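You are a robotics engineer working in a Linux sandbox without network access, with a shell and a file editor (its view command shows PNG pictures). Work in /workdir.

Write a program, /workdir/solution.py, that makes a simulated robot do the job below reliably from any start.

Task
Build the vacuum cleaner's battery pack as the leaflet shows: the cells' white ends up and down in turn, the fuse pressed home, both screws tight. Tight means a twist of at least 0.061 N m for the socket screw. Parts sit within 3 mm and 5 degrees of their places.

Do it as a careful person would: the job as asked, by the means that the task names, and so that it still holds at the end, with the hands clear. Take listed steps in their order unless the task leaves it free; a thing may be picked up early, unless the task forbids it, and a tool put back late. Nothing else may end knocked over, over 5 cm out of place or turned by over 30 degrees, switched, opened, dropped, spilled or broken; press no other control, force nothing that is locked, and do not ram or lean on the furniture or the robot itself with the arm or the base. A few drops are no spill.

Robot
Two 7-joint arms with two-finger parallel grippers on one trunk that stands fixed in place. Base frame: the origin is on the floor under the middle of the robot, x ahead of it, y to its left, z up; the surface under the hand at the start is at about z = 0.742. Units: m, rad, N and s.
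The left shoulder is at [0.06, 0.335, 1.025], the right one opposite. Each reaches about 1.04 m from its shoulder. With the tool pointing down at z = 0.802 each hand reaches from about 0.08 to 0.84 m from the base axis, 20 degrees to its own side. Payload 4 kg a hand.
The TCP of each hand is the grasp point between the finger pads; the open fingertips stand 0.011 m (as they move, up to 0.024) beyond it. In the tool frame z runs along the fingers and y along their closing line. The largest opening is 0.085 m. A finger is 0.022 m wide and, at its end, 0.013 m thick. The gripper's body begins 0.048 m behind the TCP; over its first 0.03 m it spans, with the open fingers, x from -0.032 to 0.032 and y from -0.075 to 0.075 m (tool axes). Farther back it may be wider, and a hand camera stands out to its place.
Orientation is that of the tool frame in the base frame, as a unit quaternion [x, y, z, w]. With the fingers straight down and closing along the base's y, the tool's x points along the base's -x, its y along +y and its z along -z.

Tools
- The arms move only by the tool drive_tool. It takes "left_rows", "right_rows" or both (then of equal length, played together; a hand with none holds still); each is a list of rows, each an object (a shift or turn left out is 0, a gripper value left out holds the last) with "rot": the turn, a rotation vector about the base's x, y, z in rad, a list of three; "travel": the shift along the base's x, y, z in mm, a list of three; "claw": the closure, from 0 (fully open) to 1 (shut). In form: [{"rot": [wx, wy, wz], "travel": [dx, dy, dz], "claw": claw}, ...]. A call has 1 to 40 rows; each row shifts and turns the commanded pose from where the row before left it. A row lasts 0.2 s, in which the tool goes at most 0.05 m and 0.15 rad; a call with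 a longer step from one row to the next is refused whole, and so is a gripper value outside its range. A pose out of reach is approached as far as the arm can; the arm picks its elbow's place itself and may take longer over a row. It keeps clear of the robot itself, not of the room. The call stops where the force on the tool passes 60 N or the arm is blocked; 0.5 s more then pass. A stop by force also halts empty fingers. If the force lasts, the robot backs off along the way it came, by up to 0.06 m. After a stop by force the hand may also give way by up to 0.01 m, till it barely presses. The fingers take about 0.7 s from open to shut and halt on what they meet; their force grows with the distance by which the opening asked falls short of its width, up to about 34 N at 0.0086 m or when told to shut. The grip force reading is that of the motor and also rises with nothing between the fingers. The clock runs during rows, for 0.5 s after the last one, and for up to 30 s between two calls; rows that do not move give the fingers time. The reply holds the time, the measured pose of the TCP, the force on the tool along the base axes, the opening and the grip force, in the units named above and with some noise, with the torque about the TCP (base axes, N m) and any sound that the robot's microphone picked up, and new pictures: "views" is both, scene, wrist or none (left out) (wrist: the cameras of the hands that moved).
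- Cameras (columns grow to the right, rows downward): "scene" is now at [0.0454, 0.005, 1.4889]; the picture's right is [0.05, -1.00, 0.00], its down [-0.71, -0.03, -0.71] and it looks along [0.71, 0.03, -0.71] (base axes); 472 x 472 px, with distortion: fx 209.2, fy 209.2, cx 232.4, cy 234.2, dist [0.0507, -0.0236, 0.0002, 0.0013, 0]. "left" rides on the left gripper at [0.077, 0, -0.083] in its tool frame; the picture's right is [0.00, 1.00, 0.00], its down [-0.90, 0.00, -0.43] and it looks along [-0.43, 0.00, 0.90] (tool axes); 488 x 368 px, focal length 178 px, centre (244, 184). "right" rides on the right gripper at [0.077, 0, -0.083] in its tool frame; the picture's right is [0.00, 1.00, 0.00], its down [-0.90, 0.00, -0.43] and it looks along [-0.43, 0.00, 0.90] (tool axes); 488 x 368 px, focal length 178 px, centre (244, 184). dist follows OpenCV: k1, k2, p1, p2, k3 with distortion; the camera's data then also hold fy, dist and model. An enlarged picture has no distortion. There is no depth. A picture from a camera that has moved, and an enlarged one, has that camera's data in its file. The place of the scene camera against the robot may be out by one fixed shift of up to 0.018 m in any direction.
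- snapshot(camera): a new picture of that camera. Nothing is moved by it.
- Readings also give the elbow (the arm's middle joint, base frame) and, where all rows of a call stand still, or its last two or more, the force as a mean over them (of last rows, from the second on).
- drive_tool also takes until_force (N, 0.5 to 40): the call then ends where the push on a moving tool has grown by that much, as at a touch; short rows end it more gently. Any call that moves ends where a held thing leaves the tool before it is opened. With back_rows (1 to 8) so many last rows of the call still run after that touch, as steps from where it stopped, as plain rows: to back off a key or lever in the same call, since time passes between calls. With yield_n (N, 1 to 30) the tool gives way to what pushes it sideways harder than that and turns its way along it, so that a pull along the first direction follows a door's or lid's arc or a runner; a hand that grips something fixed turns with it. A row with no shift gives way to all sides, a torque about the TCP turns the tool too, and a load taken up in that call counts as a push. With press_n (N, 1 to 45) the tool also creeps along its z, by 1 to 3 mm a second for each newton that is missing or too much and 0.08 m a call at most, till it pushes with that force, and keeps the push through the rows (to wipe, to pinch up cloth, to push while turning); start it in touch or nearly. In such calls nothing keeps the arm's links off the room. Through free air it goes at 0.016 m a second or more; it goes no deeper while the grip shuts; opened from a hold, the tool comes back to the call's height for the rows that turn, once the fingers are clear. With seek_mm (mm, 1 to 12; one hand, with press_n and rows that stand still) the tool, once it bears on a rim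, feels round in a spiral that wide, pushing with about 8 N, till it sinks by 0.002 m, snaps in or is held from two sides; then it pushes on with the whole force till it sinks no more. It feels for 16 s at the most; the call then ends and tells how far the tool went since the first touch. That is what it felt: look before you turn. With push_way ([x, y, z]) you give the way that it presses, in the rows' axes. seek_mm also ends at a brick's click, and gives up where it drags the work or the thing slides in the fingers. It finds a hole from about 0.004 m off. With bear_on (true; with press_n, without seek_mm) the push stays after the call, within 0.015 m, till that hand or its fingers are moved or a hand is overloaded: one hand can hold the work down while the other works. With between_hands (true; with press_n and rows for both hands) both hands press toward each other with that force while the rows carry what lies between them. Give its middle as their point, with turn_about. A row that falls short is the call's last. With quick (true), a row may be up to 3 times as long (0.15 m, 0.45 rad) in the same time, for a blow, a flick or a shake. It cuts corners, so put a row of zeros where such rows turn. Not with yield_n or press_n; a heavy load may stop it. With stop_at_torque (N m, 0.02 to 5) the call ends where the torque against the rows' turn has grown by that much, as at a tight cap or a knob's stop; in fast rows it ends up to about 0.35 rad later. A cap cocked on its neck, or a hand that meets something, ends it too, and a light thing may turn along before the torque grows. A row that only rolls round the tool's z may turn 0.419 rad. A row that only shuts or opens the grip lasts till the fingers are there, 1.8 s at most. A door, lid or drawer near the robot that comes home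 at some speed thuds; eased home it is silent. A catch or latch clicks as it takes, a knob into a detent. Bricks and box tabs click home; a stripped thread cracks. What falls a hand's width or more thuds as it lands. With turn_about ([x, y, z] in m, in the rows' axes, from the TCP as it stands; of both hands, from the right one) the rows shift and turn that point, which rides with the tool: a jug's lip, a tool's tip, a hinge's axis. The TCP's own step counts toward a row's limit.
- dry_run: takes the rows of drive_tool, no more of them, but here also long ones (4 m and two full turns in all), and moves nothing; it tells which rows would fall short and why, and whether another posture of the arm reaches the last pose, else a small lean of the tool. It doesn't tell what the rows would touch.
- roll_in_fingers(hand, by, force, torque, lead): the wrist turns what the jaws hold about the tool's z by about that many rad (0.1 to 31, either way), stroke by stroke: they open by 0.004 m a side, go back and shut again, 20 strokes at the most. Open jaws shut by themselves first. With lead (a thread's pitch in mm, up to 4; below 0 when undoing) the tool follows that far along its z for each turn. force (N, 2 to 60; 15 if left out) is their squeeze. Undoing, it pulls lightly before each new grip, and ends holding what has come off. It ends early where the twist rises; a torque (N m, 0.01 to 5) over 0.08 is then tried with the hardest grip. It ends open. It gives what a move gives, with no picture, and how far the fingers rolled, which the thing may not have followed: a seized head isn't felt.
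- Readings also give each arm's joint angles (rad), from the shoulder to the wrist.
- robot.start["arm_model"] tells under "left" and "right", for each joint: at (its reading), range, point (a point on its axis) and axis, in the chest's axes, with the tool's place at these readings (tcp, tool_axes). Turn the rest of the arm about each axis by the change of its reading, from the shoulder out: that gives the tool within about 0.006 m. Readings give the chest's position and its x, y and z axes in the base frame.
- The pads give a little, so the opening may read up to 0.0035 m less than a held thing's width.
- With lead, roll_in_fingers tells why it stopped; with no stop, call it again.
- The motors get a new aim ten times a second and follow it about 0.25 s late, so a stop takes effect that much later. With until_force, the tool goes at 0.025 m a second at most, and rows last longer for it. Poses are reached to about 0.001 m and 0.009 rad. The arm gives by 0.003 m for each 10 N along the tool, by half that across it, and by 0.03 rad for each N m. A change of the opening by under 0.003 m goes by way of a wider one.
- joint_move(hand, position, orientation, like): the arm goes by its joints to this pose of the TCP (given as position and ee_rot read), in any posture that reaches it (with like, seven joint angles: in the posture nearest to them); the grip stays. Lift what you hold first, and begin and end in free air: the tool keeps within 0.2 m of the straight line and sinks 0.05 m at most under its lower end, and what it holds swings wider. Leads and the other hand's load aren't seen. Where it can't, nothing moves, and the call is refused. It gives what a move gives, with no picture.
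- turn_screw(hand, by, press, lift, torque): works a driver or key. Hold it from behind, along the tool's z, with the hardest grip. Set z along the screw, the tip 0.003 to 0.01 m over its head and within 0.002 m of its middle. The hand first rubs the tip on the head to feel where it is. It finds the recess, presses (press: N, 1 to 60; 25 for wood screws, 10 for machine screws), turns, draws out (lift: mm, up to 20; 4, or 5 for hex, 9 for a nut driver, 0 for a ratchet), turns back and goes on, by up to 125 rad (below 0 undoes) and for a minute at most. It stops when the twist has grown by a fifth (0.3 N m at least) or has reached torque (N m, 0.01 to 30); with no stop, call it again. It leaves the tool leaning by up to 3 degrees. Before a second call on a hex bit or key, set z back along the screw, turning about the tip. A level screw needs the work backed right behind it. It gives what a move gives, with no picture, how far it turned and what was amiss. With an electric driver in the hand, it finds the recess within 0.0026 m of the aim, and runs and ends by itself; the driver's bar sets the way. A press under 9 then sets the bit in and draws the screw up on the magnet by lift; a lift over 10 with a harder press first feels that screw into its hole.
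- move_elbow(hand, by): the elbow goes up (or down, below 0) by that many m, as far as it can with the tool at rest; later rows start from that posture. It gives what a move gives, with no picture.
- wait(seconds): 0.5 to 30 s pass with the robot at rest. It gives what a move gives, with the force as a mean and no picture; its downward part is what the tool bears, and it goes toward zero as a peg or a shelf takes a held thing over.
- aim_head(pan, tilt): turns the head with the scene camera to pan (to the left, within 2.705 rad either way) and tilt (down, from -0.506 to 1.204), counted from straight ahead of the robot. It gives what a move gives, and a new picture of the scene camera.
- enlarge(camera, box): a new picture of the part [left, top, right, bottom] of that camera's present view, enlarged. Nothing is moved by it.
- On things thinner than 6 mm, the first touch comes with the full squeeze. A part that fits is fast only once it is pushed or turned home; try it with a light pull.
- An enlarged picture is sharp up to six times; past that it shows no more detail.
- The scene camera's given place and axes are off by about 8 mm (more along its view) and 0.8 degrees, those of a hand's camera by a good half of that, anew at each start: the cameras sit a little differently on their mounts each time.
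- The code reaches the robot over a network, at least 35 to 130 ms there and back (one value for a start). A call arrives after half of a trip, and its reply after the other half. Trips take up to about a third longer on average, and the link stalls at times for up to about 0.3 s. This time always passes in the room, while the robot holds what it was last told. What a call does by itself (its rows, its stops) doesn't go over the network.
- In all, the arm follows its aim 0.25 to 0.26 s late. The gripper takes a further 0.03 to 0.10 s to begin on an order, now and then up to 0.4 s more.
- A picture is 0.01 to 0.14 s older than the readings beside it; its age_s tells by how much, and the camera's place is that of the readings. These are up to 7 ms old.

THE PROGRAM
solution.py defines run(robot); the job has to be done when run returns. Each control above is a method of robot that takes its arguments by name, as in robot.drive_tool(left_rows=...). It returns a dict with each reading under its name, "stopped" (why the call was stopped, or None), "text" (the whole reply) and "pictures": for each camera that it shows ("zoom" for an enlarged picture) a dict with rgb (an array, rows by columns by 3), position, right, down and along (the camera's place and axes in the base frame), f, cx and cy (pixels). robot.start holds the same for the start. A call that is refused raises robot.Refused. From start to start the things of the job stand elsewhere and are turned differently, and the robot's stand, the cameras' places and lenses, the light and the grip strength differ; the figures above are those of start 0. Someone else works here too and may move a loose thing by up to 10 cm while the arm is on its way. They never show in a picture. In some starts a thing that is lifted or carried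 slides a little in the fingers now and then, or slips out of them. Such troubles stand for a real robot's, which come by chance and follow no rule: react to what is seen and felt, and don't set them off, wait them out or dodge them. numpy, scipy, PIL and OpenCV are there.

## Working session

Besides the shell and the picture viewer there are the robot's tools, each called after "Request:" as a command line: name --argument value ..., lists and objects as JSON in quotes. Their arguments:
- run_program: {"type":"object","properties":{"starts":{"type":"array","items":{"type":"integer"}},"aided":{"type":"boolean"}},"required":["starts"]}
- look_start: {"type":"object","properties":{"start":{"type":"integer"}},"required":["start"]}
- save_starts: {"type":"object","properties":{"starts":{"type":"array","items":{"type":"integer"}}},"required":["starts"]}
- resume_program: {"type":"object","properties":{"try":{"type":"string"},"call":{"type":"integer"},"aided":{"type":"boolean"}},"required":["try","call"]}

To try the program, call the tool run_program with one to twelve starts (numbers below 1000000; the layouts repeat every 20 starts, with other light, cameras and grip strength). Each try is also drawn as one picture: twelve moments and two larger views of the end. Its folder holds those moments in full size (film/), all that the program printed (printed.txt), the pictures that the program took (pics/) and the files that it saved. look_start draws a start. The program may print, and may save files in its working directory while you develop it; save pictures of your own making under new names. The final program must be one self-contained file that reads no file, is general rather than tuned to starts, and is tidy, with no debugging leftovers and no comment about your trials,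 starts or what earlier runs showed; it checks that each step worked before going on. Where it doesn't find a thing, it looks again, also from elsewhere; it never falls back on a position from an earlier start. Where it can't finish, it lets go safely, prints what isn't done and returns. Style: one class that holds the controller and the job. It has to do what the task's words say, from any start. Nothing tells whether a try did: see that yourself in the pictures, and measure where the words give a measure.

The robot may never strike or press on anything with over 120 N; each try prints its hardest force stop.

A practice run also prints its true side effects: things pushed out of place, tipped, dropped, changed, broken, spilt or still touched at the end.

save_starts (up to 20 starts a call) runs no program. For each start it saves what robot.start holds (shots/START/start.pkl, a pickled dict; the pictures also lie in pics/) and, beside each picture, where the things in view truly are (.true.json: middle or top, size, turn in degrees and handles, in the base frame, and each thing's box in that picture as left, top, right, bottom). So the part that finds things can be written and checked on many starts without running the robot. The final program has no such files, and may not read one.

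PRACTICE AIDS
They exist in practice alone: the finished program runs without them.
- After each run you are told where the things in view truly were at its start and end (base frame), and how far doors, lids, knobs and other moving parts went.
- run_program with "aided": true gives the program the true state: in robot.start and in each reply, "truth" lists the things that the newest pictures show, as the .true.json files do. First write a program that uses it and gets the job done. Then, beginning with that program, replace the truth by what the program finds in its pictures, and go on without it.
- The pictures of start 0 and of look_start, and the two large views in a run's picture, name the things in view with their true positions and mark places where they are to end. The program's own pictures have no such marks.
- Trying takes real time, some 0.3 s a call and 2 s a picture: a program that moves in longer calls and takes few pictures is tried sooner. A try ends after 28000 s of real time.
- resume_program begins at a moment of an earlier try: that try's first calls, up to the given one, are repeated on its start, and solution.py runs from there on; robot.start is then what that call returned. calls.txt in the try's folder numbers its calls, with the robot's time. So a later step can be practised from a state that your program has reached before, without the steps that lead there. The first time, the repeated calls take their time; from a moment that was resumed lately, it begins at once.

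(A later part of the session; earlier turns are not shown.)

View /workdir/tmp/a.png

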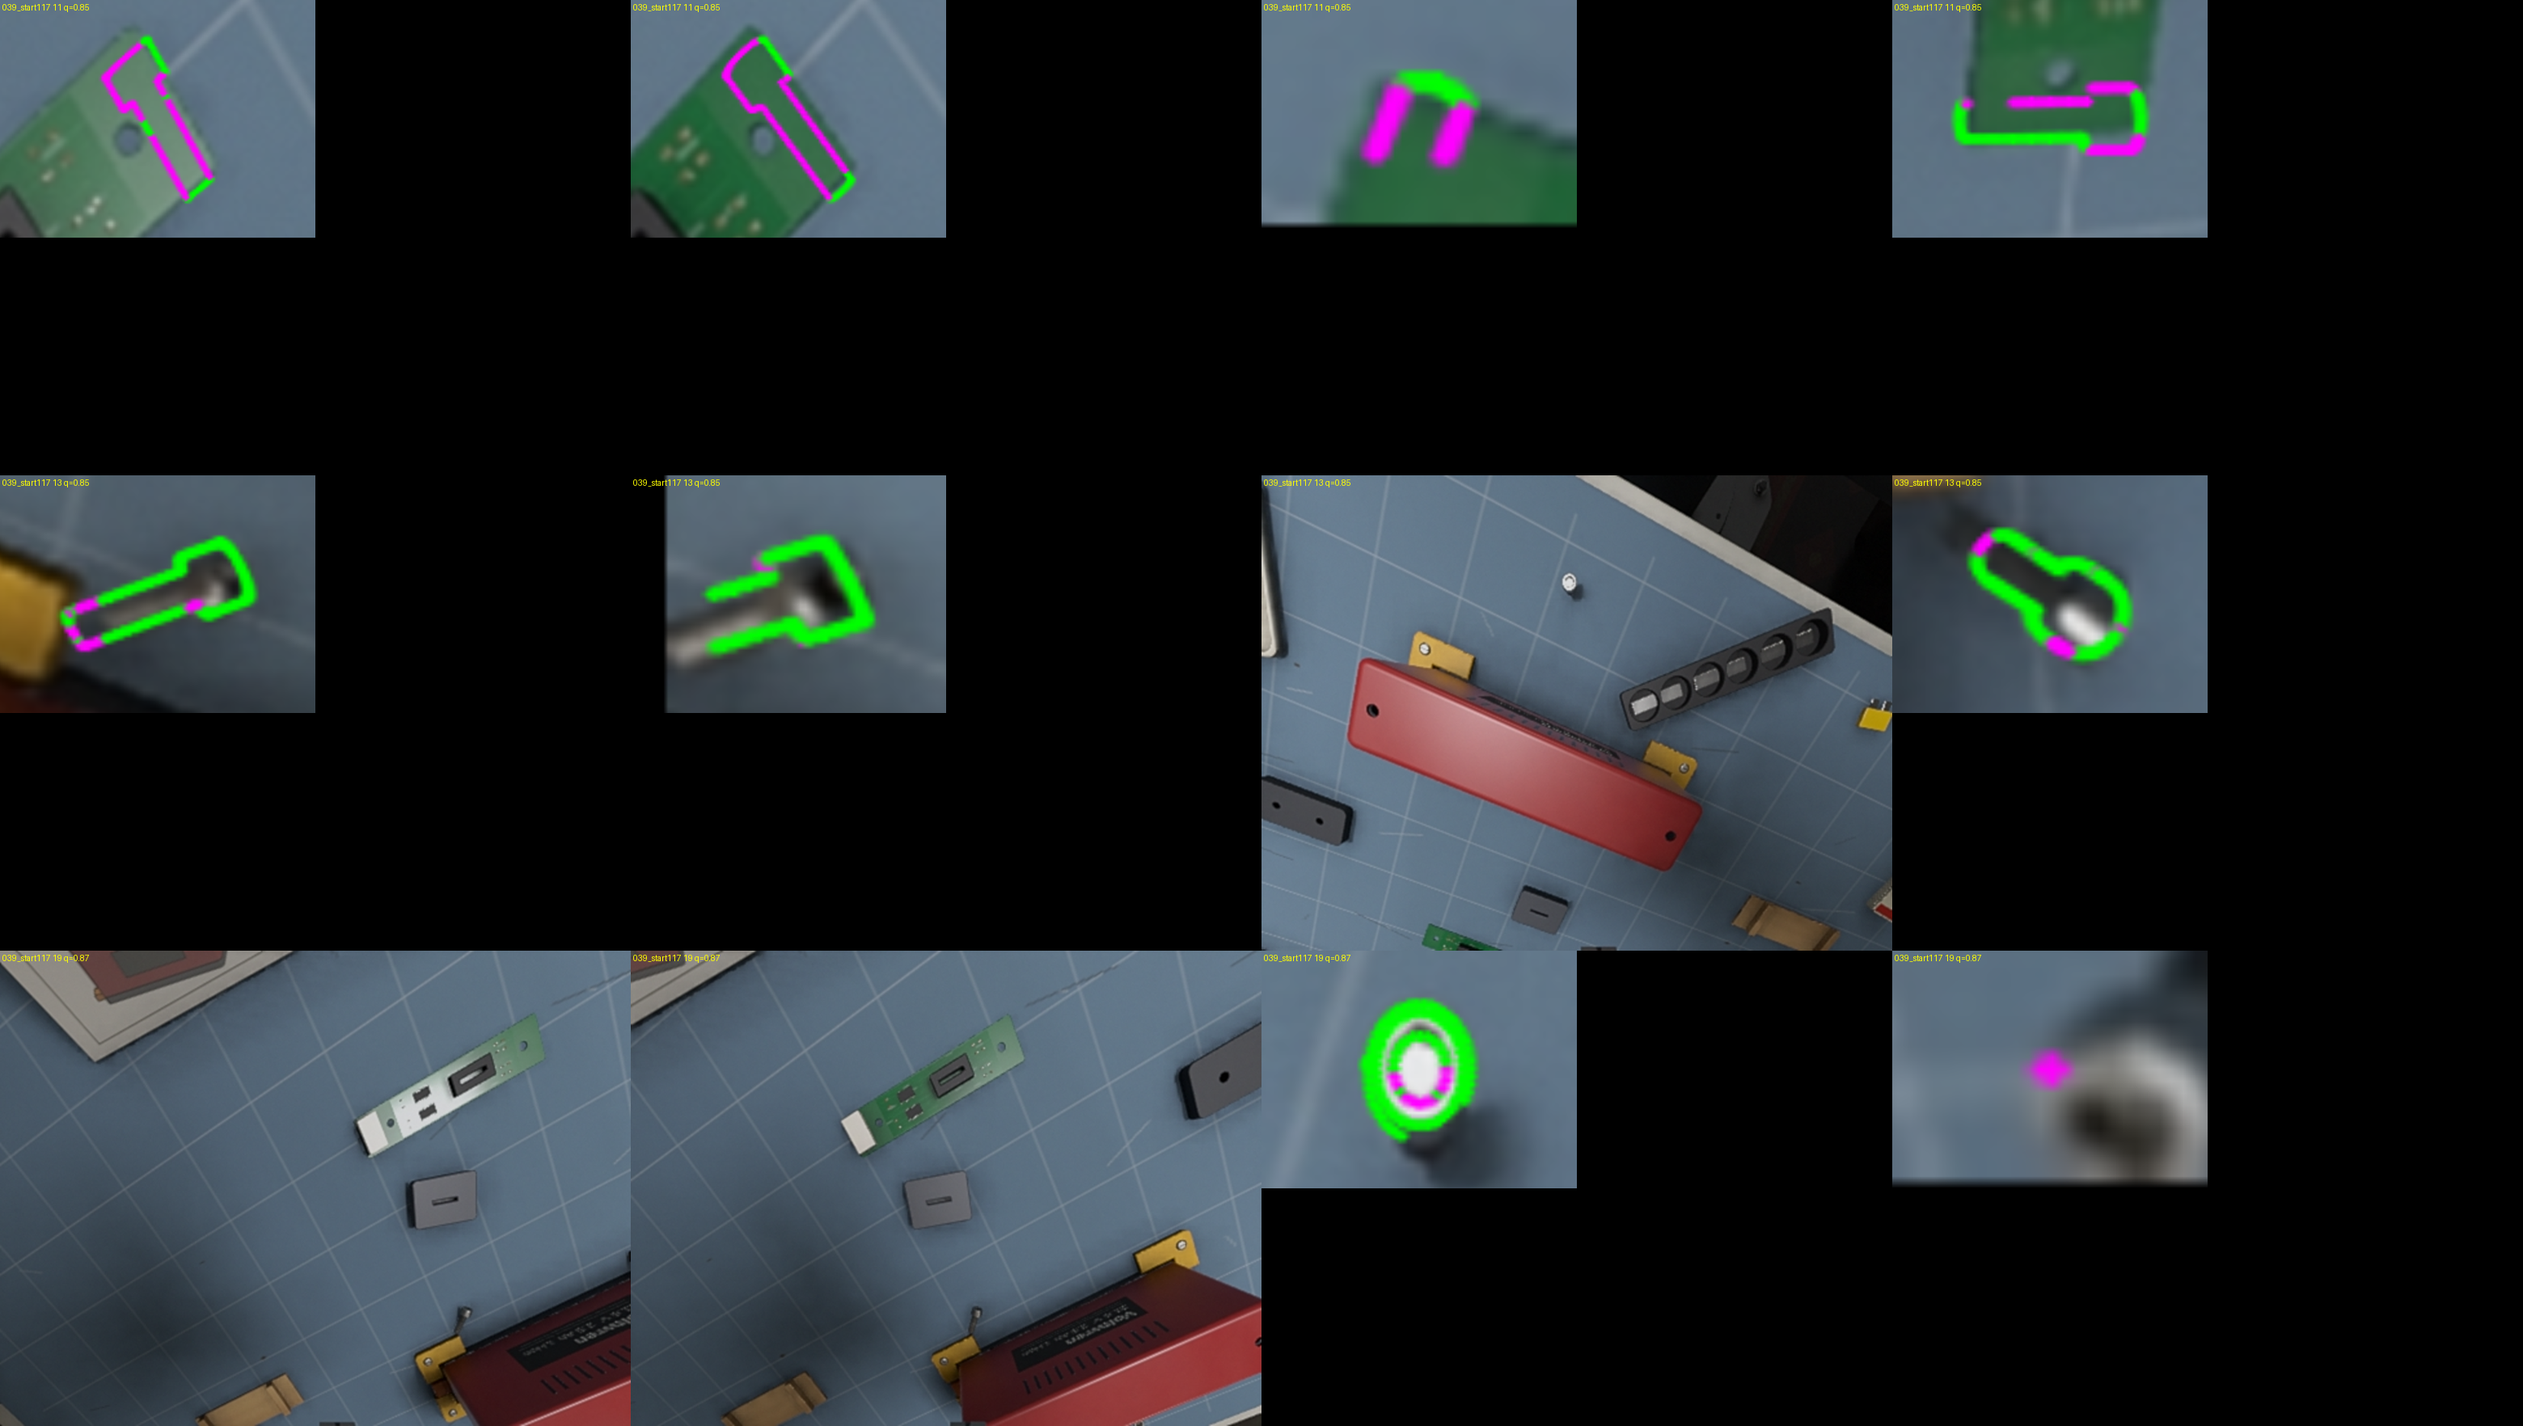

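```bash
cd /workdir; wc -l src/*; cat src/b_parts.py
```

```text
  206 src/a_head.py
  204 src/b_parts.py
  190 src/c_motion.py
  384 src/d_vision.py
  145 src/e_plan.py
  200 src/f_handle.py
  174 src/g_job.py
 1503 total

POCKETS = [-52.5, -31.5, -10.5, 10.5, 31.5, 52.5]
POSTS = [-75, 75]
PEGS = [-46, 36]
FUSE_SLOT = -14
CELLS = [f'cell {number}' for number in (1, 3, 5, 2, 4, 6)]
SCREWS = ['screw 1', 'screw 2']
PARTS = ['lower carrier', *CELLS, 'upper carrier', 'board', 'fuse', 'hood', *SCREWS]
STEPS = [('survey', 'work area'), *[('install', name) for name in PARTS], *[('tighten', name) for name in SCREWS],
         ('stow', 'driver')]
CORNERS = list(itertools.product((-1, 1), repeat=2))

SHAPES = {
    'base': [solid('dark', (170.4, 39.8), 0, 9.8, radius=4), solid('orange', (13, 18), 2, 9, (-91.5, 0))]
    + [body for x in POSTS for body in (
        solid('dark', 11.2, 9.8, 96.7, (x, 0)), solid('dark', (8, 3), 9.8, 82, (x * 1.053, 0)),
        solid('dark', (3, 34), 9.8, 82, (x, 0)), solid('dark', (3, 34), 82, 96, (x, 0), top=(3, 19)))]
    + [mark('light', (6, 1.8), 9.8, (x, -16.6)) for x in POCKETS]
    + [mark('light', (1.8, 6), 9.8, (x, -16.6)) for x in POCKETS[::2]],
    'jig': [solid('yellow', (36.5, 13.3), 0, 7, (80.25 * x, 27.35 * y)) for x, y in CORNERS]
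    + [solid('yellow', (12.8, 24), 0, 7, (92.1 * x, 22 * y)) for x, y in CORNERS],
    'lower carrier': [solid('dark', (130, 24.9), 0, 13, radius=3)] + [mark('metal', 19.5, 13, (x, 0)) for x in POCKETS],
    'upper carrier': [solid('light', (130, 24.7), 0, 10.3, radius=3), mark('red', (7.2, 23.8), 10.3, (-60.2, 0))]
    + [solid('metal', 3, 10.3, 17, (x, 0)) for x in PEGS] + [mark('metal', 19, 0, (x, 0)) for x in POCKETS],
    'board': [solid('green', (111.4, 23.7), 0, 1.6), solid('light', (11.7, 19.8), 1.6, 9.6, (49.2, 0)),
              solid('dark', (23.6, 11.4), 1.6, 8.6, (FUSE_SLOT, 0))]
    + [mark('metal', 4.2, z, (x, 0)) for x in PEGS for z in (0, 1.6)],
    'cell': [solid('blue', 17.7, 0, 50.3), solid('light', 17.7, 50.3, 65)],
    'fuse': [solid('yellow', (18.5, 4.8), 6, 17.7)] + [solid('metal', (5, 0.8), 0, 6, (x, 0)) for x in (-4.5, 4.5)],
    'hood': [solid('red', (170, 39.8), 0, 86.5, radius=4.8),
             solid('red', (170, 39.8), 86.5, 89, top=(167, 37), radius=4.8)]
    + [mark('metal', 5.2, 89, (x, 0)) for x in POSTS]
    + [label for way in ways(2) for label in placed([mark('dark', (84, 34), 19.9, (0, 34))], way @ turn(x=PI / 2))],
    'screw': [solid('metal', 8.4, 16, 21), solid('metal', 4.8, 0, 16),
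              mark('light', 7.3, 21), mark('metal', 4.4, 21.05)],
    'driver': [solid('dark', 23, 84, 125.6, facets=1), solid('orange', 18.1, 62.5, 74, top=23.2, facets=1),
               solid('orange', 23.1, 74, 84, facets=1), solid('orange', 23.1, 125.6, 138.3, facets=1),
               solid('orange', 23.1, 138.3, 145, top=14, facets=1),
               solid('metal', 4.7, 11, 62.5), solid('dark', 3.5, 0, 11)],
    'stand': [solid('dark', 58, 0, 8), solid('dark', 20, 8, 46)],
}


def lying(shape, **rotation):
    """The pose of a shape that is turned over and rests on the mat."""
    body = carry(turn(**rotation), corners(SHAPES[shape]))
    return shift(*-(body.min(0) + body.max(0))[:2] / 2, -body[:, 2].min()) @ turn(**rotation)


# The ways in which each thing usually rests, and with them those in which it may land after a fall.
RESTING = {
    'base': [shift()], 'lower carrier': [shift()], 'upper carrier': [shift()], 'hood': [shift()],
    'board': [shift(), shift(z=13), shift(z=9.2) @ turn(x=PI)],
    'cell': [shift(-32.5, 0, 13) @ turn(y=PI / 2)],
    'fuse': [shift(0, 9, 2.5) @ turn(x=PI / 2)],
    'screw': [shift()],
    'driver': [shift(z=8)], 'stand': [shift()], 'jig': [shift()],
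}
ON_PEGS = 0.497
FALLEN = {
    'lower carrier': [{'x': PI}, {'x': PI / 2}], 'hood': [{'x': PI}, {'x': PI / 2}],
    'upper carrier': [{'x': side * angle} for side in (-1, 1) for angle in (PI - ON_PEGS, PI / 2)],
    'board': [{'x': side * (PI / 2 + 0.24)} for side in (-1, 1)],
    'cell': [{'y': PI / 2}, {}, {'x': PI}], 'fuse': [{'y': PI / 2}], 'screw': [{'y': 1.44}, {'x': PI}],
    'driver': [{'y': PI / 2}],
}
ANY_WAY = {shape: poses + [lying(shape, **rotation) for rotation in FALLEN.get(shape, [])]
           for shape, poses in RESTING.items()}


def extent(name, pose):
    """The corners of a thing at a pose."""
    return carry(pose, corners(SHAPES[kind(name)]))


def at_height(name, pose, height):
    """The pose of a thing, raised or lowered till its lowest point is at a height."""
    return shift(z=height - extent(name, pose)[:, 2].min()) @ pose


def nearest_rest(shape, pose):
    """The way of resting on the mat that has the same side up as a pose."""
    return max(ANY_WAY[shape], key=lambda rest: rest[2, :3] @ pose[2, :3] - rest[2, 3] / 1e4)


# Each colour: paint, log red/green, log blue/green, log brightness against the mat, spread of hue and of brightness.
COLOURS = [
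    ('mat', -0.19, 0.15, -0.1, 0.035, 0.5), ('mat', -0.13, 0.10, 0.25, 0.03, 0.25),
    ('dark', 0.0, 0.03, -0.9, 0.05, 0.5), ('light', 0.0, -0.03, 0.55, 0.05, 0.3),
    ('light', -0.05, 0.03, 0.85, 0.08, 0.15),
    ('green', -0.69, -0.41, -0.2, 0.15, 0.5), ('green', -0.3, -0.2, 0.2, 0.07, 0.4),
    ('blue', -0.6, 0.55, -0.2, 0.15, 0.5), ('tan', 0.17, -0.28, 0.2, 0.06, 0.4),
    ('yellow', 0.18, -1.05, 0.25, 0.17, 0.4), ('yellow', 0.1, -0.6, 0.6, 0.1, 0.3),
    ('yellow', 0.05, -0.32, 0.7, 0.06, 0.15), ('orange', 0.52, -0.73, 0.0, 0.14, 0.5),
    ('red', 0.93, 0.01, -0.7, 0.16, 0.5), ('red', 0.4, 0.0, 0.0, 0.1, 0.5)]
PAINTS = sorted({colour[0] for colour in COLOURS})
MAP_PITCH = 2
WORK_AREA = np.array([[-170, -470], [370, 450]])
NEARBY = np.array([[-170, -170], [170, 170]])
SYMMETRY = {'lower carrier': 2, 'hood': 2, 'fuse': 2, 'driver': 8, 'jig': 2, 'stand': 24, 'cell': 24, 'screw': 24}
PLACINGS = {'lower carrier': 2, 'hood': 2, 'fuse': 2, 'cell': 2, 'screw': 12}
BULKY = ['hood', 'board', 'upper carrier']
NUDGES = [(0, 0), (0, 0), *[1.3 * way[:2, 0] for way in ways(6)], (0, 0)]

# How far a fit may shift a thing along x, y and z, and turn it about them.
LEVEL = [10, 10, 0.05, 0.001, 0.001, 0.3]
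LEANING = [10, 10, 1, 0.02, 0.02, 0.3]
TILTED = [10, 10, 8, 0.2, 0.2, 0.3]
IN_HOLE = [1, 1, 1, 0.005, 0.005, 0.01]
IN_PACK = [2, 2, 0.3, 0.005, 0.005, 0.03]
CLEAR_FIT, GOOD_FIT, FAIR_FIT = 0.85, 0.52, 0.38

# Where fits begin: for a thing that may lie on others, for one that may lean, and for one that may have slid in a grip.
RISES = [0, 14, 40, 72]
JOLTS = [jolt for side in (-1, 1)
         for jolt in (shift(z=6 * side), shift(x=21 * side), turn(x=0.3 * side), turn(y=0.12 * side))]
SLIDES = [(0, 0), (0, 6), (0, -6), (5, 0), (-5, 0), (0, 13), (0, 19)]

# For each part: how far above its seat it first meets it, the force that it goes in with, how wide it may feel
# for its way in, and the point on which it is pressed home, with the force for that.
FITTING = {
    'lower carrier': (6, 6, 3, (0, 0, 13), 10),
    'cell': (11, 5, 3, None, 0),
    'upper carrier': (7, 5, 0, (-5, 0, 10.3), 10),
    'board': (7, 4, 0, (FUSE_SLOT, 0, 8.6), 6),
    'fuse': (7, 14, 0, (0, 0, 17.7), 20),
    'hood': (88, 8, 3, (0, 0, 89), 12),
    'screw': (8, 3, 3, None, 0),
    'driver': (38, 5, 3, None, 0),
}


def grasps(shape, frame, tips, width, opening, offsets=(0,), tilts=(0, -10, 10, -20, 20), skews=(0,), around=1, cost=0):
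    """Ways to hold a part, each with the tool's pose in the part's frame and a cost for a poor hold.

    The frame gives the tool's axes, and the fingertips reach to the point tips. The tool may move from there along
    its x, tilt about its closing line and stand at several angles around the part's z. It may also come in askew,
    to keep clear of something beside the part, which then squares up between the pads.
    """
    pad = np.mgrid[-10.5:11, 0:1, -36.5:0].reshape(3, -1).T + [0, width / 2 - 0.9, 0]
    solids = gripper(opening) + gripper(width)[4:]
    points, back, found = cloud(solids), shift(z=-tip_length(width)), []
    for way, offset, tilt, skew, flip in itertools.product(
            ways(2 * around)[:around], offsets, np.radians(tilts), np.radians(skews), ways(2)):
        end = way @ shift(*tips) @ frame @ shift(offset, 0, -11 * abs(math.sin(tilt))) @ turn(y=tilt) @ flip
        area = (gap(SHAPES[shape], carry(end, pad)) < 0).sum() + 1e-3
        found.append(SimpleNamespace(
            pose=end @ back, entry=end @ turn(x=skew) @ back, width=width, opening=opening,
            solids=solids, points=points, cost=cost + 100 / area + abs(offset) / 12 + 8 * abs(tilt) + 50 * abs(skew)))
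    return found


ALONG = (0, -15, 15, -30, 30, -45, 45)
NEAR_ENDS = {'offsets': (-42, 42), 'tilts': (0, -20, 20)}
LAST_RESORT = {'tilts': (0,), 'cost': 15}
SIDEWAYS = turn(y=PI / 2)
CROSSWISE = SIDEWAYS @ turn(z=PI / 2)
BY_ITS_ENDS = turn(z=-PI / 2) @ SIDEWAYS
GRASPS = {
    'lower carrier': grasps('lower carrier', DOWN, (0, 0, 7), 24.9, 38, ALONG)
    + grasps('lower carrier', DOWN, (0, 0, 7), 24.9, 36, ALONG, (0,), (-10, 10))
    + grasps('lower carrier', shift(), (0, 0, 10), 24.9, 38, **NEAR_ENDS)
    + grasps('lower carrier', turn(x=PI / 2), (0, -3, 6.5), 13, 26, **NEAR_ENDS),
    'upper carrier': grasps('upper carrier', DOWN, (0, 0, 1.5), 24.7, 38, ALONG)
    + grasps('upper carrier', DOWN, (0, 0, 4), 24.7, 32, ALONG, (0,), (-7, 7))
    + [grasp for side in (-1, 1)
       for grasp in grasps('upper carrier', turn(x=side * ON_PEGS), (0, -3.3 * side, 11.3), 26.4, 39, **NEAR_ENDS)
       + grasps('upper carrier', turn(x=side * PI / 2), (0, -3 * side, 5.15), 10.3, 24, (-22, 55), (0, -20, 20))],
    'board': grasps('board', DOWN, (FUSE_SLOT, 0, 2.6), 11.4, 22)
    + grasps('board', DOWN, (FUSE_SLOT, 0, 3.5), 11.4, 20, tilts=(0,), skews=(-7, 7))
    + grasps('board', shift(), (25, 0, 5.6), 23.7, 34, (0, -8, 8))
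    + [grasp for side in (-1, 1)
       for grasp in grasps('board', turn(x=side * PI / 2), (49.2, -side, 4.8), 9.6, 22, tilts=(0, -20, 20))],
    'cell': grasps('cell', SIDEWAYS, (3, 0, 32.5), 17.7, 21.5, (-11, 11), (0, -10, 10))
    + grasps('cell', DOWN, (0, 0, 43), 17.7, 32, tilts=(0,)) + grasps('cell', shift(), (0, 0, 22), 17.7, 32, tilts=(0,))
    + grasps('cell', SIDEWAYS, (3, 0, 32.5), 17.7, 23, (-28, 28), **LAST_RESORT)
    + grasps('cell', CROSSWISE, (0, 0, 32.5), 65, 76, (0, -7, 7), **LAST_RESORT),
    'fuse': grasps('fuse', BY_ITS_ENDS, (0, -2.1, 0), 18.5, 28, tilts=(0, 5, 10, 20))
    + grasps('fuse', BY_ITS_ENDS, (0, -2.1, 0), 18.5, 28, (-6, -12, -18), (0, -5, 5, -10, 10, -20, 20))
    + grasps('fuse', turn(x=PI / 2), (0, -1.8, 8.85), 17.7, 27, tilts=(0,), cost=3)
    + grasps('fuse', DOWN, (0, 0, 12), 4.8, 16, tilts=(0,)) + grasps('fuse', SIDEWAYS, (1, 0, -1), 4.8, 16, tilts=(0,))
    + grasps('fuse', turn(x=PI / 2), (0, -1.8, 8.85), 17.7, 25, (-9, 9), **LAST_RESORT)
    + [grasp for side in (-1, 1) for grasp in grasps(
        'fuse', turn(y=side * 0.75) @ turn(x=PI / 2), (side, -1.8, 8.85), 24, 31, (0, -7, 7), **LAST_RESORT)],
    'hood': grasps('hood', DOWN, (0, 0, 62), 39.8, 56, (0, -20, 20, -40, 40), skews=(0, -7, 7))
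    + grasps('hood', shift(), (0, 0, 27), 39.8, 56, (0, -40, 40), (0, -20, 20))
    + [grasp for x in (-84, 84) for angle, y, z in ((0.52, -5.4, 13), (0.73, -7.9, 9.5), (0.94, -9.2, 5))
       for grasp in grasps('hood', turn(x=angle) @ turn(z=PI / 2), (x, y, z), 2, 16, tilts=(0,))],
    'screw': grasps('screw', DOWN, (0, 0, 10), 8.4, 19, around=6)
    + grasps('screw', turn(y=0.13) @ SIDEWAYS, (1.4, 0, -3.5), 4.8, 15, tilts=(0,))
    + grasps('screw', shift(), (0, 0, 7), 4.8, 15, tilts=(0,), around=3)
    + grasps('screw', turn(y=0.13) @ SIDEWAYS, (3.5, 0, 25), 8.4, 17, **LAST_RESORT)
    + grasps('screw', turn(y=0.13) @ CROSSWISE, (2.8, 0, 10.5), 21, 30, (0, -7, 7), **LAST_RESORT),
    'driver': grasps('driver', DOWN, (0, 0, 90), 23, 42, tilts=(0,), around=4)
    + grasps('driver', DOWN, (0, 0, 103), 23, 42, tilts=(0,), around=4, cost=1)
    + grasps('driver', SIDEWAYS, (8, 0, 80), 23, 42, tilts=(0, 20, 30), around=4, cost=5)
    + grasps('driver', SIDEWAYS, (0, 0, 105), 23, 30, (0, -24, 24), **LAST_RESORT),
}

# To slide a part: the shifts to choose from, and the tool's poses with the shut fingertips on the origin.
SHIFTS = [length * way[:3, 0] for way in ways(16) for length in (30, 55, 80)]
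TOUCHES = [way @ DOWN @ turn(y=tilt) @ shift(offset, 0, -tip_length(0))
           for way in ways(8) for tilt in (0, -0.17, 0.17, -0.35, 0.35) for offset in (0, -7, 7)]
SHUT_HAND = cloud(gripper(0))
```

```bash
cd /workdir; cat src/e_plan.py
```

```text
    # ---- planning ----

    def chart_clutter(self, views):
        """Maps the fixtures on the mat as low things, and all that stands behind the mat as a steep slope."""
        maps = [self.from_above(view, cv2.blur(view.paints['mat'], (3, 3)), self.area, 4) for view in views]
        mat = cv2.morphologyEx(np.uint8(np.max(maps, axis=0) > 0.5), cv2.MORPH_OPEN, np.ones((3, 3)))
        loose = [body for name in self.loose() for body in placed(SHAPES[kind(name)], self.places[name])]
        mat |= cv2.dilate(np.uint8(self.heights(loose) > 0), np.ones((9, 9)))
        behind = np.maximum.accumulate(cv2.morphologyEx(mat, cv2.MORPH_OPEN, np.ones((11, 11)))[::-1])[::-1] == 0
        behind[:len(behind) * 3 // 5] = False
        self.clutter = np.maximum(9.0 * (mat == 0), np.minimum(behind.cumsum(0) * MAP_PITCH * 2.5, 270))

    def loose(self):
        """The things that can be picked up and are not yet in the pack."""
        return [name for name in self.places if kind(name) in GRASPS and ('install', name) not in self.done]

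    def cells_of_map(self, points):
        cells = np.rint((points[:, :2] - self.area[0]) / MAP_PITCH).astype(np.int32)
        return cells.clip(0, np.rint((self.area[1] - self.area[0]) / MAP_PITCH).astype(np.int32) - 1)

    def heights(self, solids):
        """A map of how high the solids stand."""
        heights = np.zeros(np.rint((self.area[1] - self.area[0]) / MAP_PITCH).astype(int), np.float32)
        for body in sorted(solids, key=lambda body: body.corners[:, 2].max()):
            footprint = cv2.convexHull(self.cells_of_map(body.corners)[:, ::-1].copy())
            cv2.fillConvexPoly(heights, footprint, body.corners[:, 2].max())
        return heights

    def relief(self, *but):
        """Maps of the heights of everything but these things, each with a wider margin than the last."""
        heights = np.maximum(self.clutter, self.heights(self.surroundings(*but)))
        discs = [cv2.getStructuringElement(cv2.MORPH_ELLIPSE, (size, size)) for size in (1, 3, 5, 11)]
        return np.array([cv2.dilate(heights, disc) for disc in discs])

    def crowding(self, relief, points):
        """A cost for points that are inside of something or close to it."""
        rows, columns = self.cells_of_map(points).T
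        return (relief[:, rows, columns] - points[:, 2]).max(1).clip(0, 5) @ [30, 5, 1.2, 0.3]

    def options(self, name, poses, rise, relief, picking=False):
        """For each hand and grasp that can hold a part at one of the poses, the cheapest of these."""
        best = {}
        for pose, (index, grasp) in itertools.product(poses, enumerate(GRASPS[kind(name)])):
            tool = pose @ (grasp.entry if picking else grasp.pose)
            turning_a_screw = name == 'driver' and pose[2, 3] > 100
            strains = {hand: max(self.strain(hand, tool), self.strain(hand, shift(z=rise) @ tool)) for hand in HANDS}
            if tool[2, 2] > (-0.99 if turning_a_screw else -0.3) or min(strains.values()) == math.inf:
                continue
            shared = grasp.cost + 5 * (1 + tool[2, 2]) + self.crowding(relief, carry(tool, grasp.points))
            if picking:
                shared += self.crowding(relief, carry(tool, LINE_OF_SIGHT)) / 20
            for hand, strain in strains.items():
                crossing = max(0, SIDE[hand] * (self.places['base'][1, 3] - tool[1, 3])) / 40
                cost = shared + strain + crossing - SIDE[hand] * tool[1, 0] / 2 + 8 * self.failures[name, hand, index]
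                if cost < getattr(best.get((hand, index)), 'cost', math.inf):
                    best[hand, index] = SimpleNamespace(cost=cost, hand=hand, index=index, grasp=grasp, pose=pose,
                                                        twist=self.wrist_angles(hand, tool)[1])
        return list(best.values())

    def meeting(self, pick, put):
        """Where a part is passed from hand to hand, with both hands leaning alike, and the cost of that."""
        left, right = (option.grasp for option in sorted((pick, put), key=lambda option: option.hand))
        across = unit(right.pose[:3, 2] - left.pose[:3, 2])
        ahead = unit(np.cross(across, 0.01 * left.pose[:3, 0] - left.pose[:3, 2] - right.pose[:3, 2]))
        pose = shift()
        pose[:3, :3] = ahead, across, np.cross(ahead, across)
        middle = carry(pose, (left.pose[:3, 3] + right.pose[:3, 3]) / 2)
        lowest = min(carry(pose @ grasp.pose, grasp.points)[:, 2].min() for grasp in (left, right))
        pose = shift(*self.places['base'][:2, 3] + [75, 0] - middle[:2], 178 - lowest) @ pose
        cost = penalty(gap(left.solids, carry(inv(left.pose) @ right.pose, right.points)).min(), 8, 0.5)
        for option in (pick, put):
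            tool = pose @ option.grasp.pose
            cost += self.strain(option.hand, tool) + abs(self.wrist_angles(option.hand, tool)[1] - option.twist) / 2
        return pose, cost

    def plan(self, name, goals, rise, without=None):
        """The cheapest way to bring a part to one of the goals, with one hand or from one hand to the other."""
        relief = self.relief(name, without, *[other for other in self.loose() if kind(other) == kind(name) == 'cell'])
        if self.load:
            picks, covered = [self.load.option], -self.load.option.cost
        else:
            picks = self.options(name, [self.places[name]], 30, relief, picking=True)
            body = carry(self.places[name], cloud(SHAPES[kind(name)]))
            body[:, 2] = max(body[:, 2].max(), 9)
            covered = self.crowding(relief, body)
        best = SimpleNamespace(cost=math.inf)
        pairs = [(covered + pick.cost + put.cost + 25 * (pick.hand != put.hand), pick, put)
                 for pick, put in itertools.product(picks, self.options(name, goals, rise, relief))
                 if pick.hand != put.hand or pick.index == put.index]
        for cost, pick, put in sorted(pairs, key=lambda pair: pair[0])[:400]:
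            if cost < best.cost:
                meeting, extra = None, abs(pick.twist - put.twist) / 2
                if pick.hand != put.hand:
                    meeting, extra = self.meeting(pick, put)
                if cost + extra < best.cost:
                    best = SimpleNamespace(cost=cost + extra, pick=pick, put=put, meeting=meeting)
        return best

    def plan_slide(self, name):
        """The cheapest way to slide a part along the mat, under shut fingertips, to where it is easy to take."""
        pose, relief = self.places[name], self.relief(name)
        solids = placed(SHAPES[kind(name)], pose)
        body = cloud(solids)
        spots = (body.min(0) + body.max(0)) / 2 + np.mgrid[-12:13:2, -12:13:2, 200:201].reshape(3, -1).T
        spots[:, 2] -= cast(solids, spots, np.tile([0, 0, -1], (len(spots), 1)))[1]
        top = shift(*spots[spots[:, 2] > spots[:, 2].max() - 1].mean(0))

        def swept(points, way, shares):
            return np.mean([self.crowding(relief, points + share * way) for share in shares])

        best = SimpleNamespace(cost=math.inf)
        ends = []
        for index, way in enumerate(SHIFTS if body[:, 2].min() < 12 else []):
            picks = self.options(name, [shift(*way) @ pose], 30, relief, picking=True)
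            ends.append((min([math.inf] + [pick.cost for pick in picks]) + swept(body, way, np.linspace(0.1, 1, 10))
                         + norm(way) / 20 + 8 * self.failures[name, 'slide', index], index))
        for (cost, index), touch, hand in itertools.product(sorted(ends)[:3], TOUCHES, HANDS):
            tool, way = top @ touch, SHIFTS[index]
            cost += max(self.strain(hand, tool), self.strain(hand, shift(*way) @ tool)) + 30 * (1 + tool[2, 2])
            if cost < best.cost:
                cost += swept(carry(tool, SHUT_HAND), way, (0, 0, 0.5, 1))
                if cost < best.cost:
                    best = SimpleNamespace(cost=cost, hand=hand, index=index, tool=tool)
        return best

    def free_places(self, name):
        """Poses on the mat at which a part would be out of the way."""
        shape = kind(name)
        things = np.uint8(self.heights(self.surroundings(name)) > 0)
        taken = np.uint8(self.clutter > 0) | cv2.dilate(things, np.ones((31, 31)))
        room = cv2.distanceTransform(np.pad(1 - taken, 1), cv2.DIST_L2, 5)[1:-1, 1:-1]
        spots = np.mgrid[-80:231:15, -200:381:15].reshape(2, -1).T + self.places['base'][:2, 3]
        if self.load:
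            hand = self.load.hand
            spots = spots[[self.strain(hand, self.hand_at(hand, [*spot, 60])) < 3 for spot in spots]]
        rest = nearest_rest(shape, self.load.option.pose if self.load else self.places[name])
        found = []
        for way in ways(8):
            body = carry(way @ rest, cloud(SHAPES[shape]))[::7, :2]
            rooms = np.array([room[tuple(self.cells_of_map(body + spot).T)].min() for spot in spots])
            for _ in range(3):
                found.append((rooms.max(), shift(*spots[rooms.argmax()]) @ way @ rest))
                rooms[norm(spots - spots[rooms.argmax()], axis=1) < 70] = 0
        return [pose for _, pose in sorted(found, key=lambda entry: -entry[0])[:12]]
```

```bash
cd /workdir; cat src/f_handle.py
```

```text
    # ---- handling parts ----

    def grip(self, name, option):
        """Closes a hand on a part, which becomes the load."""
        hand, grasp = option.hand, option.grasp
        self.set_opening(hand, 0)
        if not self.holds(hand, grasp):
            raise Setback(f'the {hand} hand closed on {self.opening(hand):.0f} mm, which is not the {name}')
        self.load = SimpleNamespace(name=name, hand=hand, grasp=grasp, option=option, pose=inv(grasp.pose))

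    def carried(self):
        """The pose of the load."""
        return self.pose(self.load.hand) @ self.load.pose

    def let_go(self, hand, opening):
        """Opens a hand and draws it back from what it held."""
        self.set_opening(hand, opening)
        self.move(hand, self.within_reach(hand, self.pose(hand) @ shift(z=-50)), step=20)

    def hover_distance(self, name, grasp):
        """How far a hand has to draw back from a grasp for its fingertips to be clear of the part."""
        return 38 - extent(name, inv(grasp.pose))[:, 2].min()

    def pick(self, name, option):
        """Checks from close by that a part is where it is expected, and takes it."""
        hand, grasp = option.hand, option.grasp
        self.stand_by(OTHER[hand], self.places[name][:2, 3])
        hover = self.within_reach(hand, self.places[name] @ grasp.entry @ shift(z=-self.hover_distance(name, grasp)))
        self.travel(hand, self.within_reach(hand, shift(z=max(0, 115 - hover[2, 3])) @ hover), opening=grasp.opening)
        if hover[2, 3] < 115 and self.feel(hand, hover, force=12):
            raise Setback(f'something is in the way to the {name}')
        shape, expected = kind(name), self.places[name]
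        views = self.look([hand], extent(name, expected))
        yaws, slack = ((0, 0.26, -0.26), LEANING) if name == 'driver' else ((0,), LEVEL)
        fits = [self.fit(shape, expected @ turn(z=yaw), views, self.surroundings(name), slack) for yaw in yaws]
        pose, quality = max(fits, key=lambda result: result[1])
        if quality < (FAIR_FIT + 0.05 if shape in ('cell', 'driver') else GOOD_FIT):
            raise Setback(f'the {name} is not where it was')
        self.places[name] = pose
        self.first_places.setdefault(name, pose)
        hover = pose @ grasp.entry @ shift(z=12 - self.hover_distance(name, grasp))
        if self.feel(hand, hover, force=12):
            raise Setback(f'something is in the way to the {name}')
        self.settle(hand, hover)
        self.feel(hand, pose @ grasp.entry)
        if norm(step_between(self.pose(hand), pose @ grasp.entry)[0]) > 4:
            raise Setback(f'the fingers do not get around the {name}')
        self.settle(hand, pose @ grasp.entry, 0.6)
        self.grip(name, option)
        del self.places[name]
        self.move(hand, self.within_reach(hand, shift(z=45) @ self.pose(hand)), step=12)

    def measure_hold(self, least=FAIR_FIT):
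        """Sees with both cameras how the part lies in the fingers, and gives these views."""
        load, shape = self.load, kind(self.load.name)
        body = extent(shape, self.carried())
        views = self.look(HANDS, np.vstack([body, body - [0, 0, 12]]))
        tool = views[HANDS.index(load.hand)].tool
        pivot = tool @ shift(z=tip_length(load.grasp.width) - 5)
        starts = [tool @ shift(x, 0, z) @ load.pose for x, z in SLIDES]
        slack = [3, 0.3, 6, 0.02, 0.03 if shape == 'screw' else 0.1, 0.2 if shape == 'driver' else 0.02]
        pose, quality = self.best_fit(shape, starts, views, self.surroundings(), slack, pivot, 6)
        if quality < least:
            raise Setback(f'the {load.name} does not lie in the fingers as it should')
        load.pose = inv(tool) @ pose
        return views

    def hand_over(self, meeting, option):
        """Passes the part to the other hand, which takes it with another grasp."""
        load, taker, grasp = self.load, option.hand, option.grasp
        self.stand_by(taker)
        self.travel(load.hand, meeting @ load.grasp.pose)
        self.travel(taker, self.within_reach(taker, meeting @ grasp.pose @ shift(z=-120)), opening=grasp.opening)
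        hover = shift(z=-self.hover_distance(load.name, grasp) - 25)
        self.move(taker, meeting @ grasp.pose @ hover, step=25)
        self.measure_hold()
        goal = self.carried() @ grasp.pose
        self.move(taker, goal @ hover @ shift(z=33), step=15)
        self.settle(taker, goal @ hover @ shift(z=33), 0.7)
        if self.feel(taker, goal):
            raise Setback(f'the {taker} hand does not get around the {load.name}')
        self.settle(taker, goal, 0.6)
        self.grip(load.name, option)
        self.let_go(load.hand, load.grasp.opening + 10)

    def remedy(self, name, goals, rise, cost):
        """What to do first, and to which part, where that is better than a plan at this cost for fetching a part.

        A part that is in the way, or the part itself, may be laid down elsewhere. One that is hemmed in is slid clear.
        """
        costs, doubt = {None: cost}, 15 * self.failures[name]
        if self.load or cost + doubt < 50:
            return None
        for other in BULKY:
            if other in self.loose() and other != name:
                costs[self.set_aside, other] = self.plan(name, goals, rise, other).cost + 25
        if name != 'driver' or self.places[name][2, 2] < 0.5:
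            aside = self.plan(name, self.free_places(name), 30).cost
            costs[self.set_aside, name] = aside + 62
            if aside + doubt > 45:
                costs[self.slide, name] = self.plan_slide(name).cost / 2 + 65 - doubt
        return min(costs, key=costs.get)

    def fetch(self, name, goals, rise=30, remedies=3):
        """Gets a part into a hand that can take it to one of the goals, and gives that goal."""
        plan = self.plan(name, goals, rise)
        if remedies and (first := self.remedy(name, goals, rise, plan.cost)):
            action, thing = first
            action(thing)
            return self.fetch(name, goals, rise, remedies - 1)
        if plan.cost == math.inf:
            raise Setback(f'there is no way to handle the {name}')
        self.tried = name, plan.pick.hand, plan.pick.index
        if not self.load:
            self.pick(name, plan.pick)
        if plan.meeting is not None:
            self.hand_over(plan.meeting, plan.put)
        return plan.put.pose

    def bring_over(self, goal, height):
        """Measures the hold beside the goal, and brings the part over the goal with its lowest point at a height."""
        load = self.load
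        at_pack = abs(goal[1, 3] - self.places['base'][1, 3]) < 100
        self.stand_by(OTHER[load.hand], None if at_pack else goal[:2, 3])
        over = at_height(load.name, goal, height)
        self.travel(load.hand, self.within_reach(load.hand, shift(STAGE) @ over @ inv(load.pose)))
        self.measure_hold(GOOD_FIT if load.name in ('upper carrier', 'board') else FAIR_FIT)
        self.move(load.hand, self.within_reach(load.hand, over @ inv(load.pose)), step=30)

    def height_over(self, goal):
        """How far the part in the hand is above a goal."""
        return self.carried()[2, 3] - goal[2, 3]

    def insert(self, goal):
        """Lowers the part into its seat and lets go of it there. Where it catches, it is tried a little to the side."""
        load = self.load
        entry, force, seek = FITTING[kind(load.name)][:3]
        for nudge in NUDGES:
            if not any(nudge):
                self.bring_over(goal, 120)
            tool = goal @ shift(*nudge) @ inv(load.pose)
            if not self.feel(load.hand, shift(z=entry + 3) @ tool):
                self.settle(load.hand, shift(z=entry + 3) @ tool)
                if entry < 20 or not self.feel(load.hand, shift(z=6) @ tool, force):
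                    self.feel(load.hand, shift(z=-3) @ tool, force, step=2)
                self.bear(load.hand, force)
                if seek and entry - 4 < self.height_over(goal) < entry + 3:
                    self.bear(load.hand, force + 1, seek_mm=seek)
                    self.bear(load.hand, force)
            if self.height_over(goal) < 2.5:
                self.release(goal)
                return
            self.move(load.hand, shift(z=max(3, entry + 3 - self.height_over(goal))) @ self.pose(load.hand), step=10)
        raise Setback(f'the {load.name} does not go into its place')

    def release(self, pose):
        load, self.load = self.load, None
        self.places[load.name] = pose
        self.let_go(load.hand, load.grasp.opening)

    def set_aside(self, name):
        """Lays a part down on a free spot of the mat."""
        goal = self.fetch(name, self.free_places(name), remedies=0)
        hand = self.load.hand
        self.stand_by(OTHER[hand], goal[:2, 3])
        self.travel(hand, self.within_reach(hand, shift(z=35) @ goal @ inv(self.load.pose)))
        self.feel(hand, shift(z=-12) @ goal @ inv(self.load.pose), force=5, step=3)
        self.release(goal)

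    def slide(self, name):
        """Bears on a part with shut fingertips, slides it clear of what hems it in, and looks where it is then."""
        plan = self.plan_slide(name)
        hand, way = plan.hand, shift(*SHIFTS[plan.index])
        self.tried = name, 'slide', plan.index
        self.stand_by(OTHER[hand], plan.tool[:2, 3])
        self.travel(hand, self.within_reach(hand, shift(z=115) @ plan.tool), opening=0)
        if self.feel(hand, shift(z=10) @ plan.tool):
            raise Setback(f'something is in the way to the {name}')
        self.settle(hand, shift(z=10) @ plan.tool, 0.7)
        self.feel(hand, shift(z=-3) @ plan.tool, SLIDING_PRESS, step=3)
        self.bear(hand, SLIDING_PRESS)
        self.move(hand, way @ self.pose(hand), step=4, press_n=SLIDING_PRESS, push_way=[0, 0, -1])
        self.move(hand, self.within_reach(hand, shift(z=50) @ self.pose(hand)), step=15)
        self.places[name] = way @ self.places[name]
        self.failures[self.tried] += 1
        self.failures[name] = 0
        self.locate(name)

    def press(self, hand, point, force):
        """Presses on a point with shut fingers; gives how far above it they were held up."""
        pose = self.pose(hand)
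        spot = self.within_reach(hand, self.upright(pose, point + [0, 0, tip_length(0)]))
        self.move(hand, shift(*spot[:3, 3] - pose[:3, 3] + [0, 0, 22]) @ pose, shift(z=22) @ spot, step=20)
        self.set_opening(hand, 0)
        self.feel(hand, shift(z=-6 - force / 3) @ spot, force, step=3)
        self.bear(hand, force)
        height = self.pose(hand)[2, 3] - spot[2, 3]
        self.move(hand, shift(z=25) @ spot, step=20)
        return height
```

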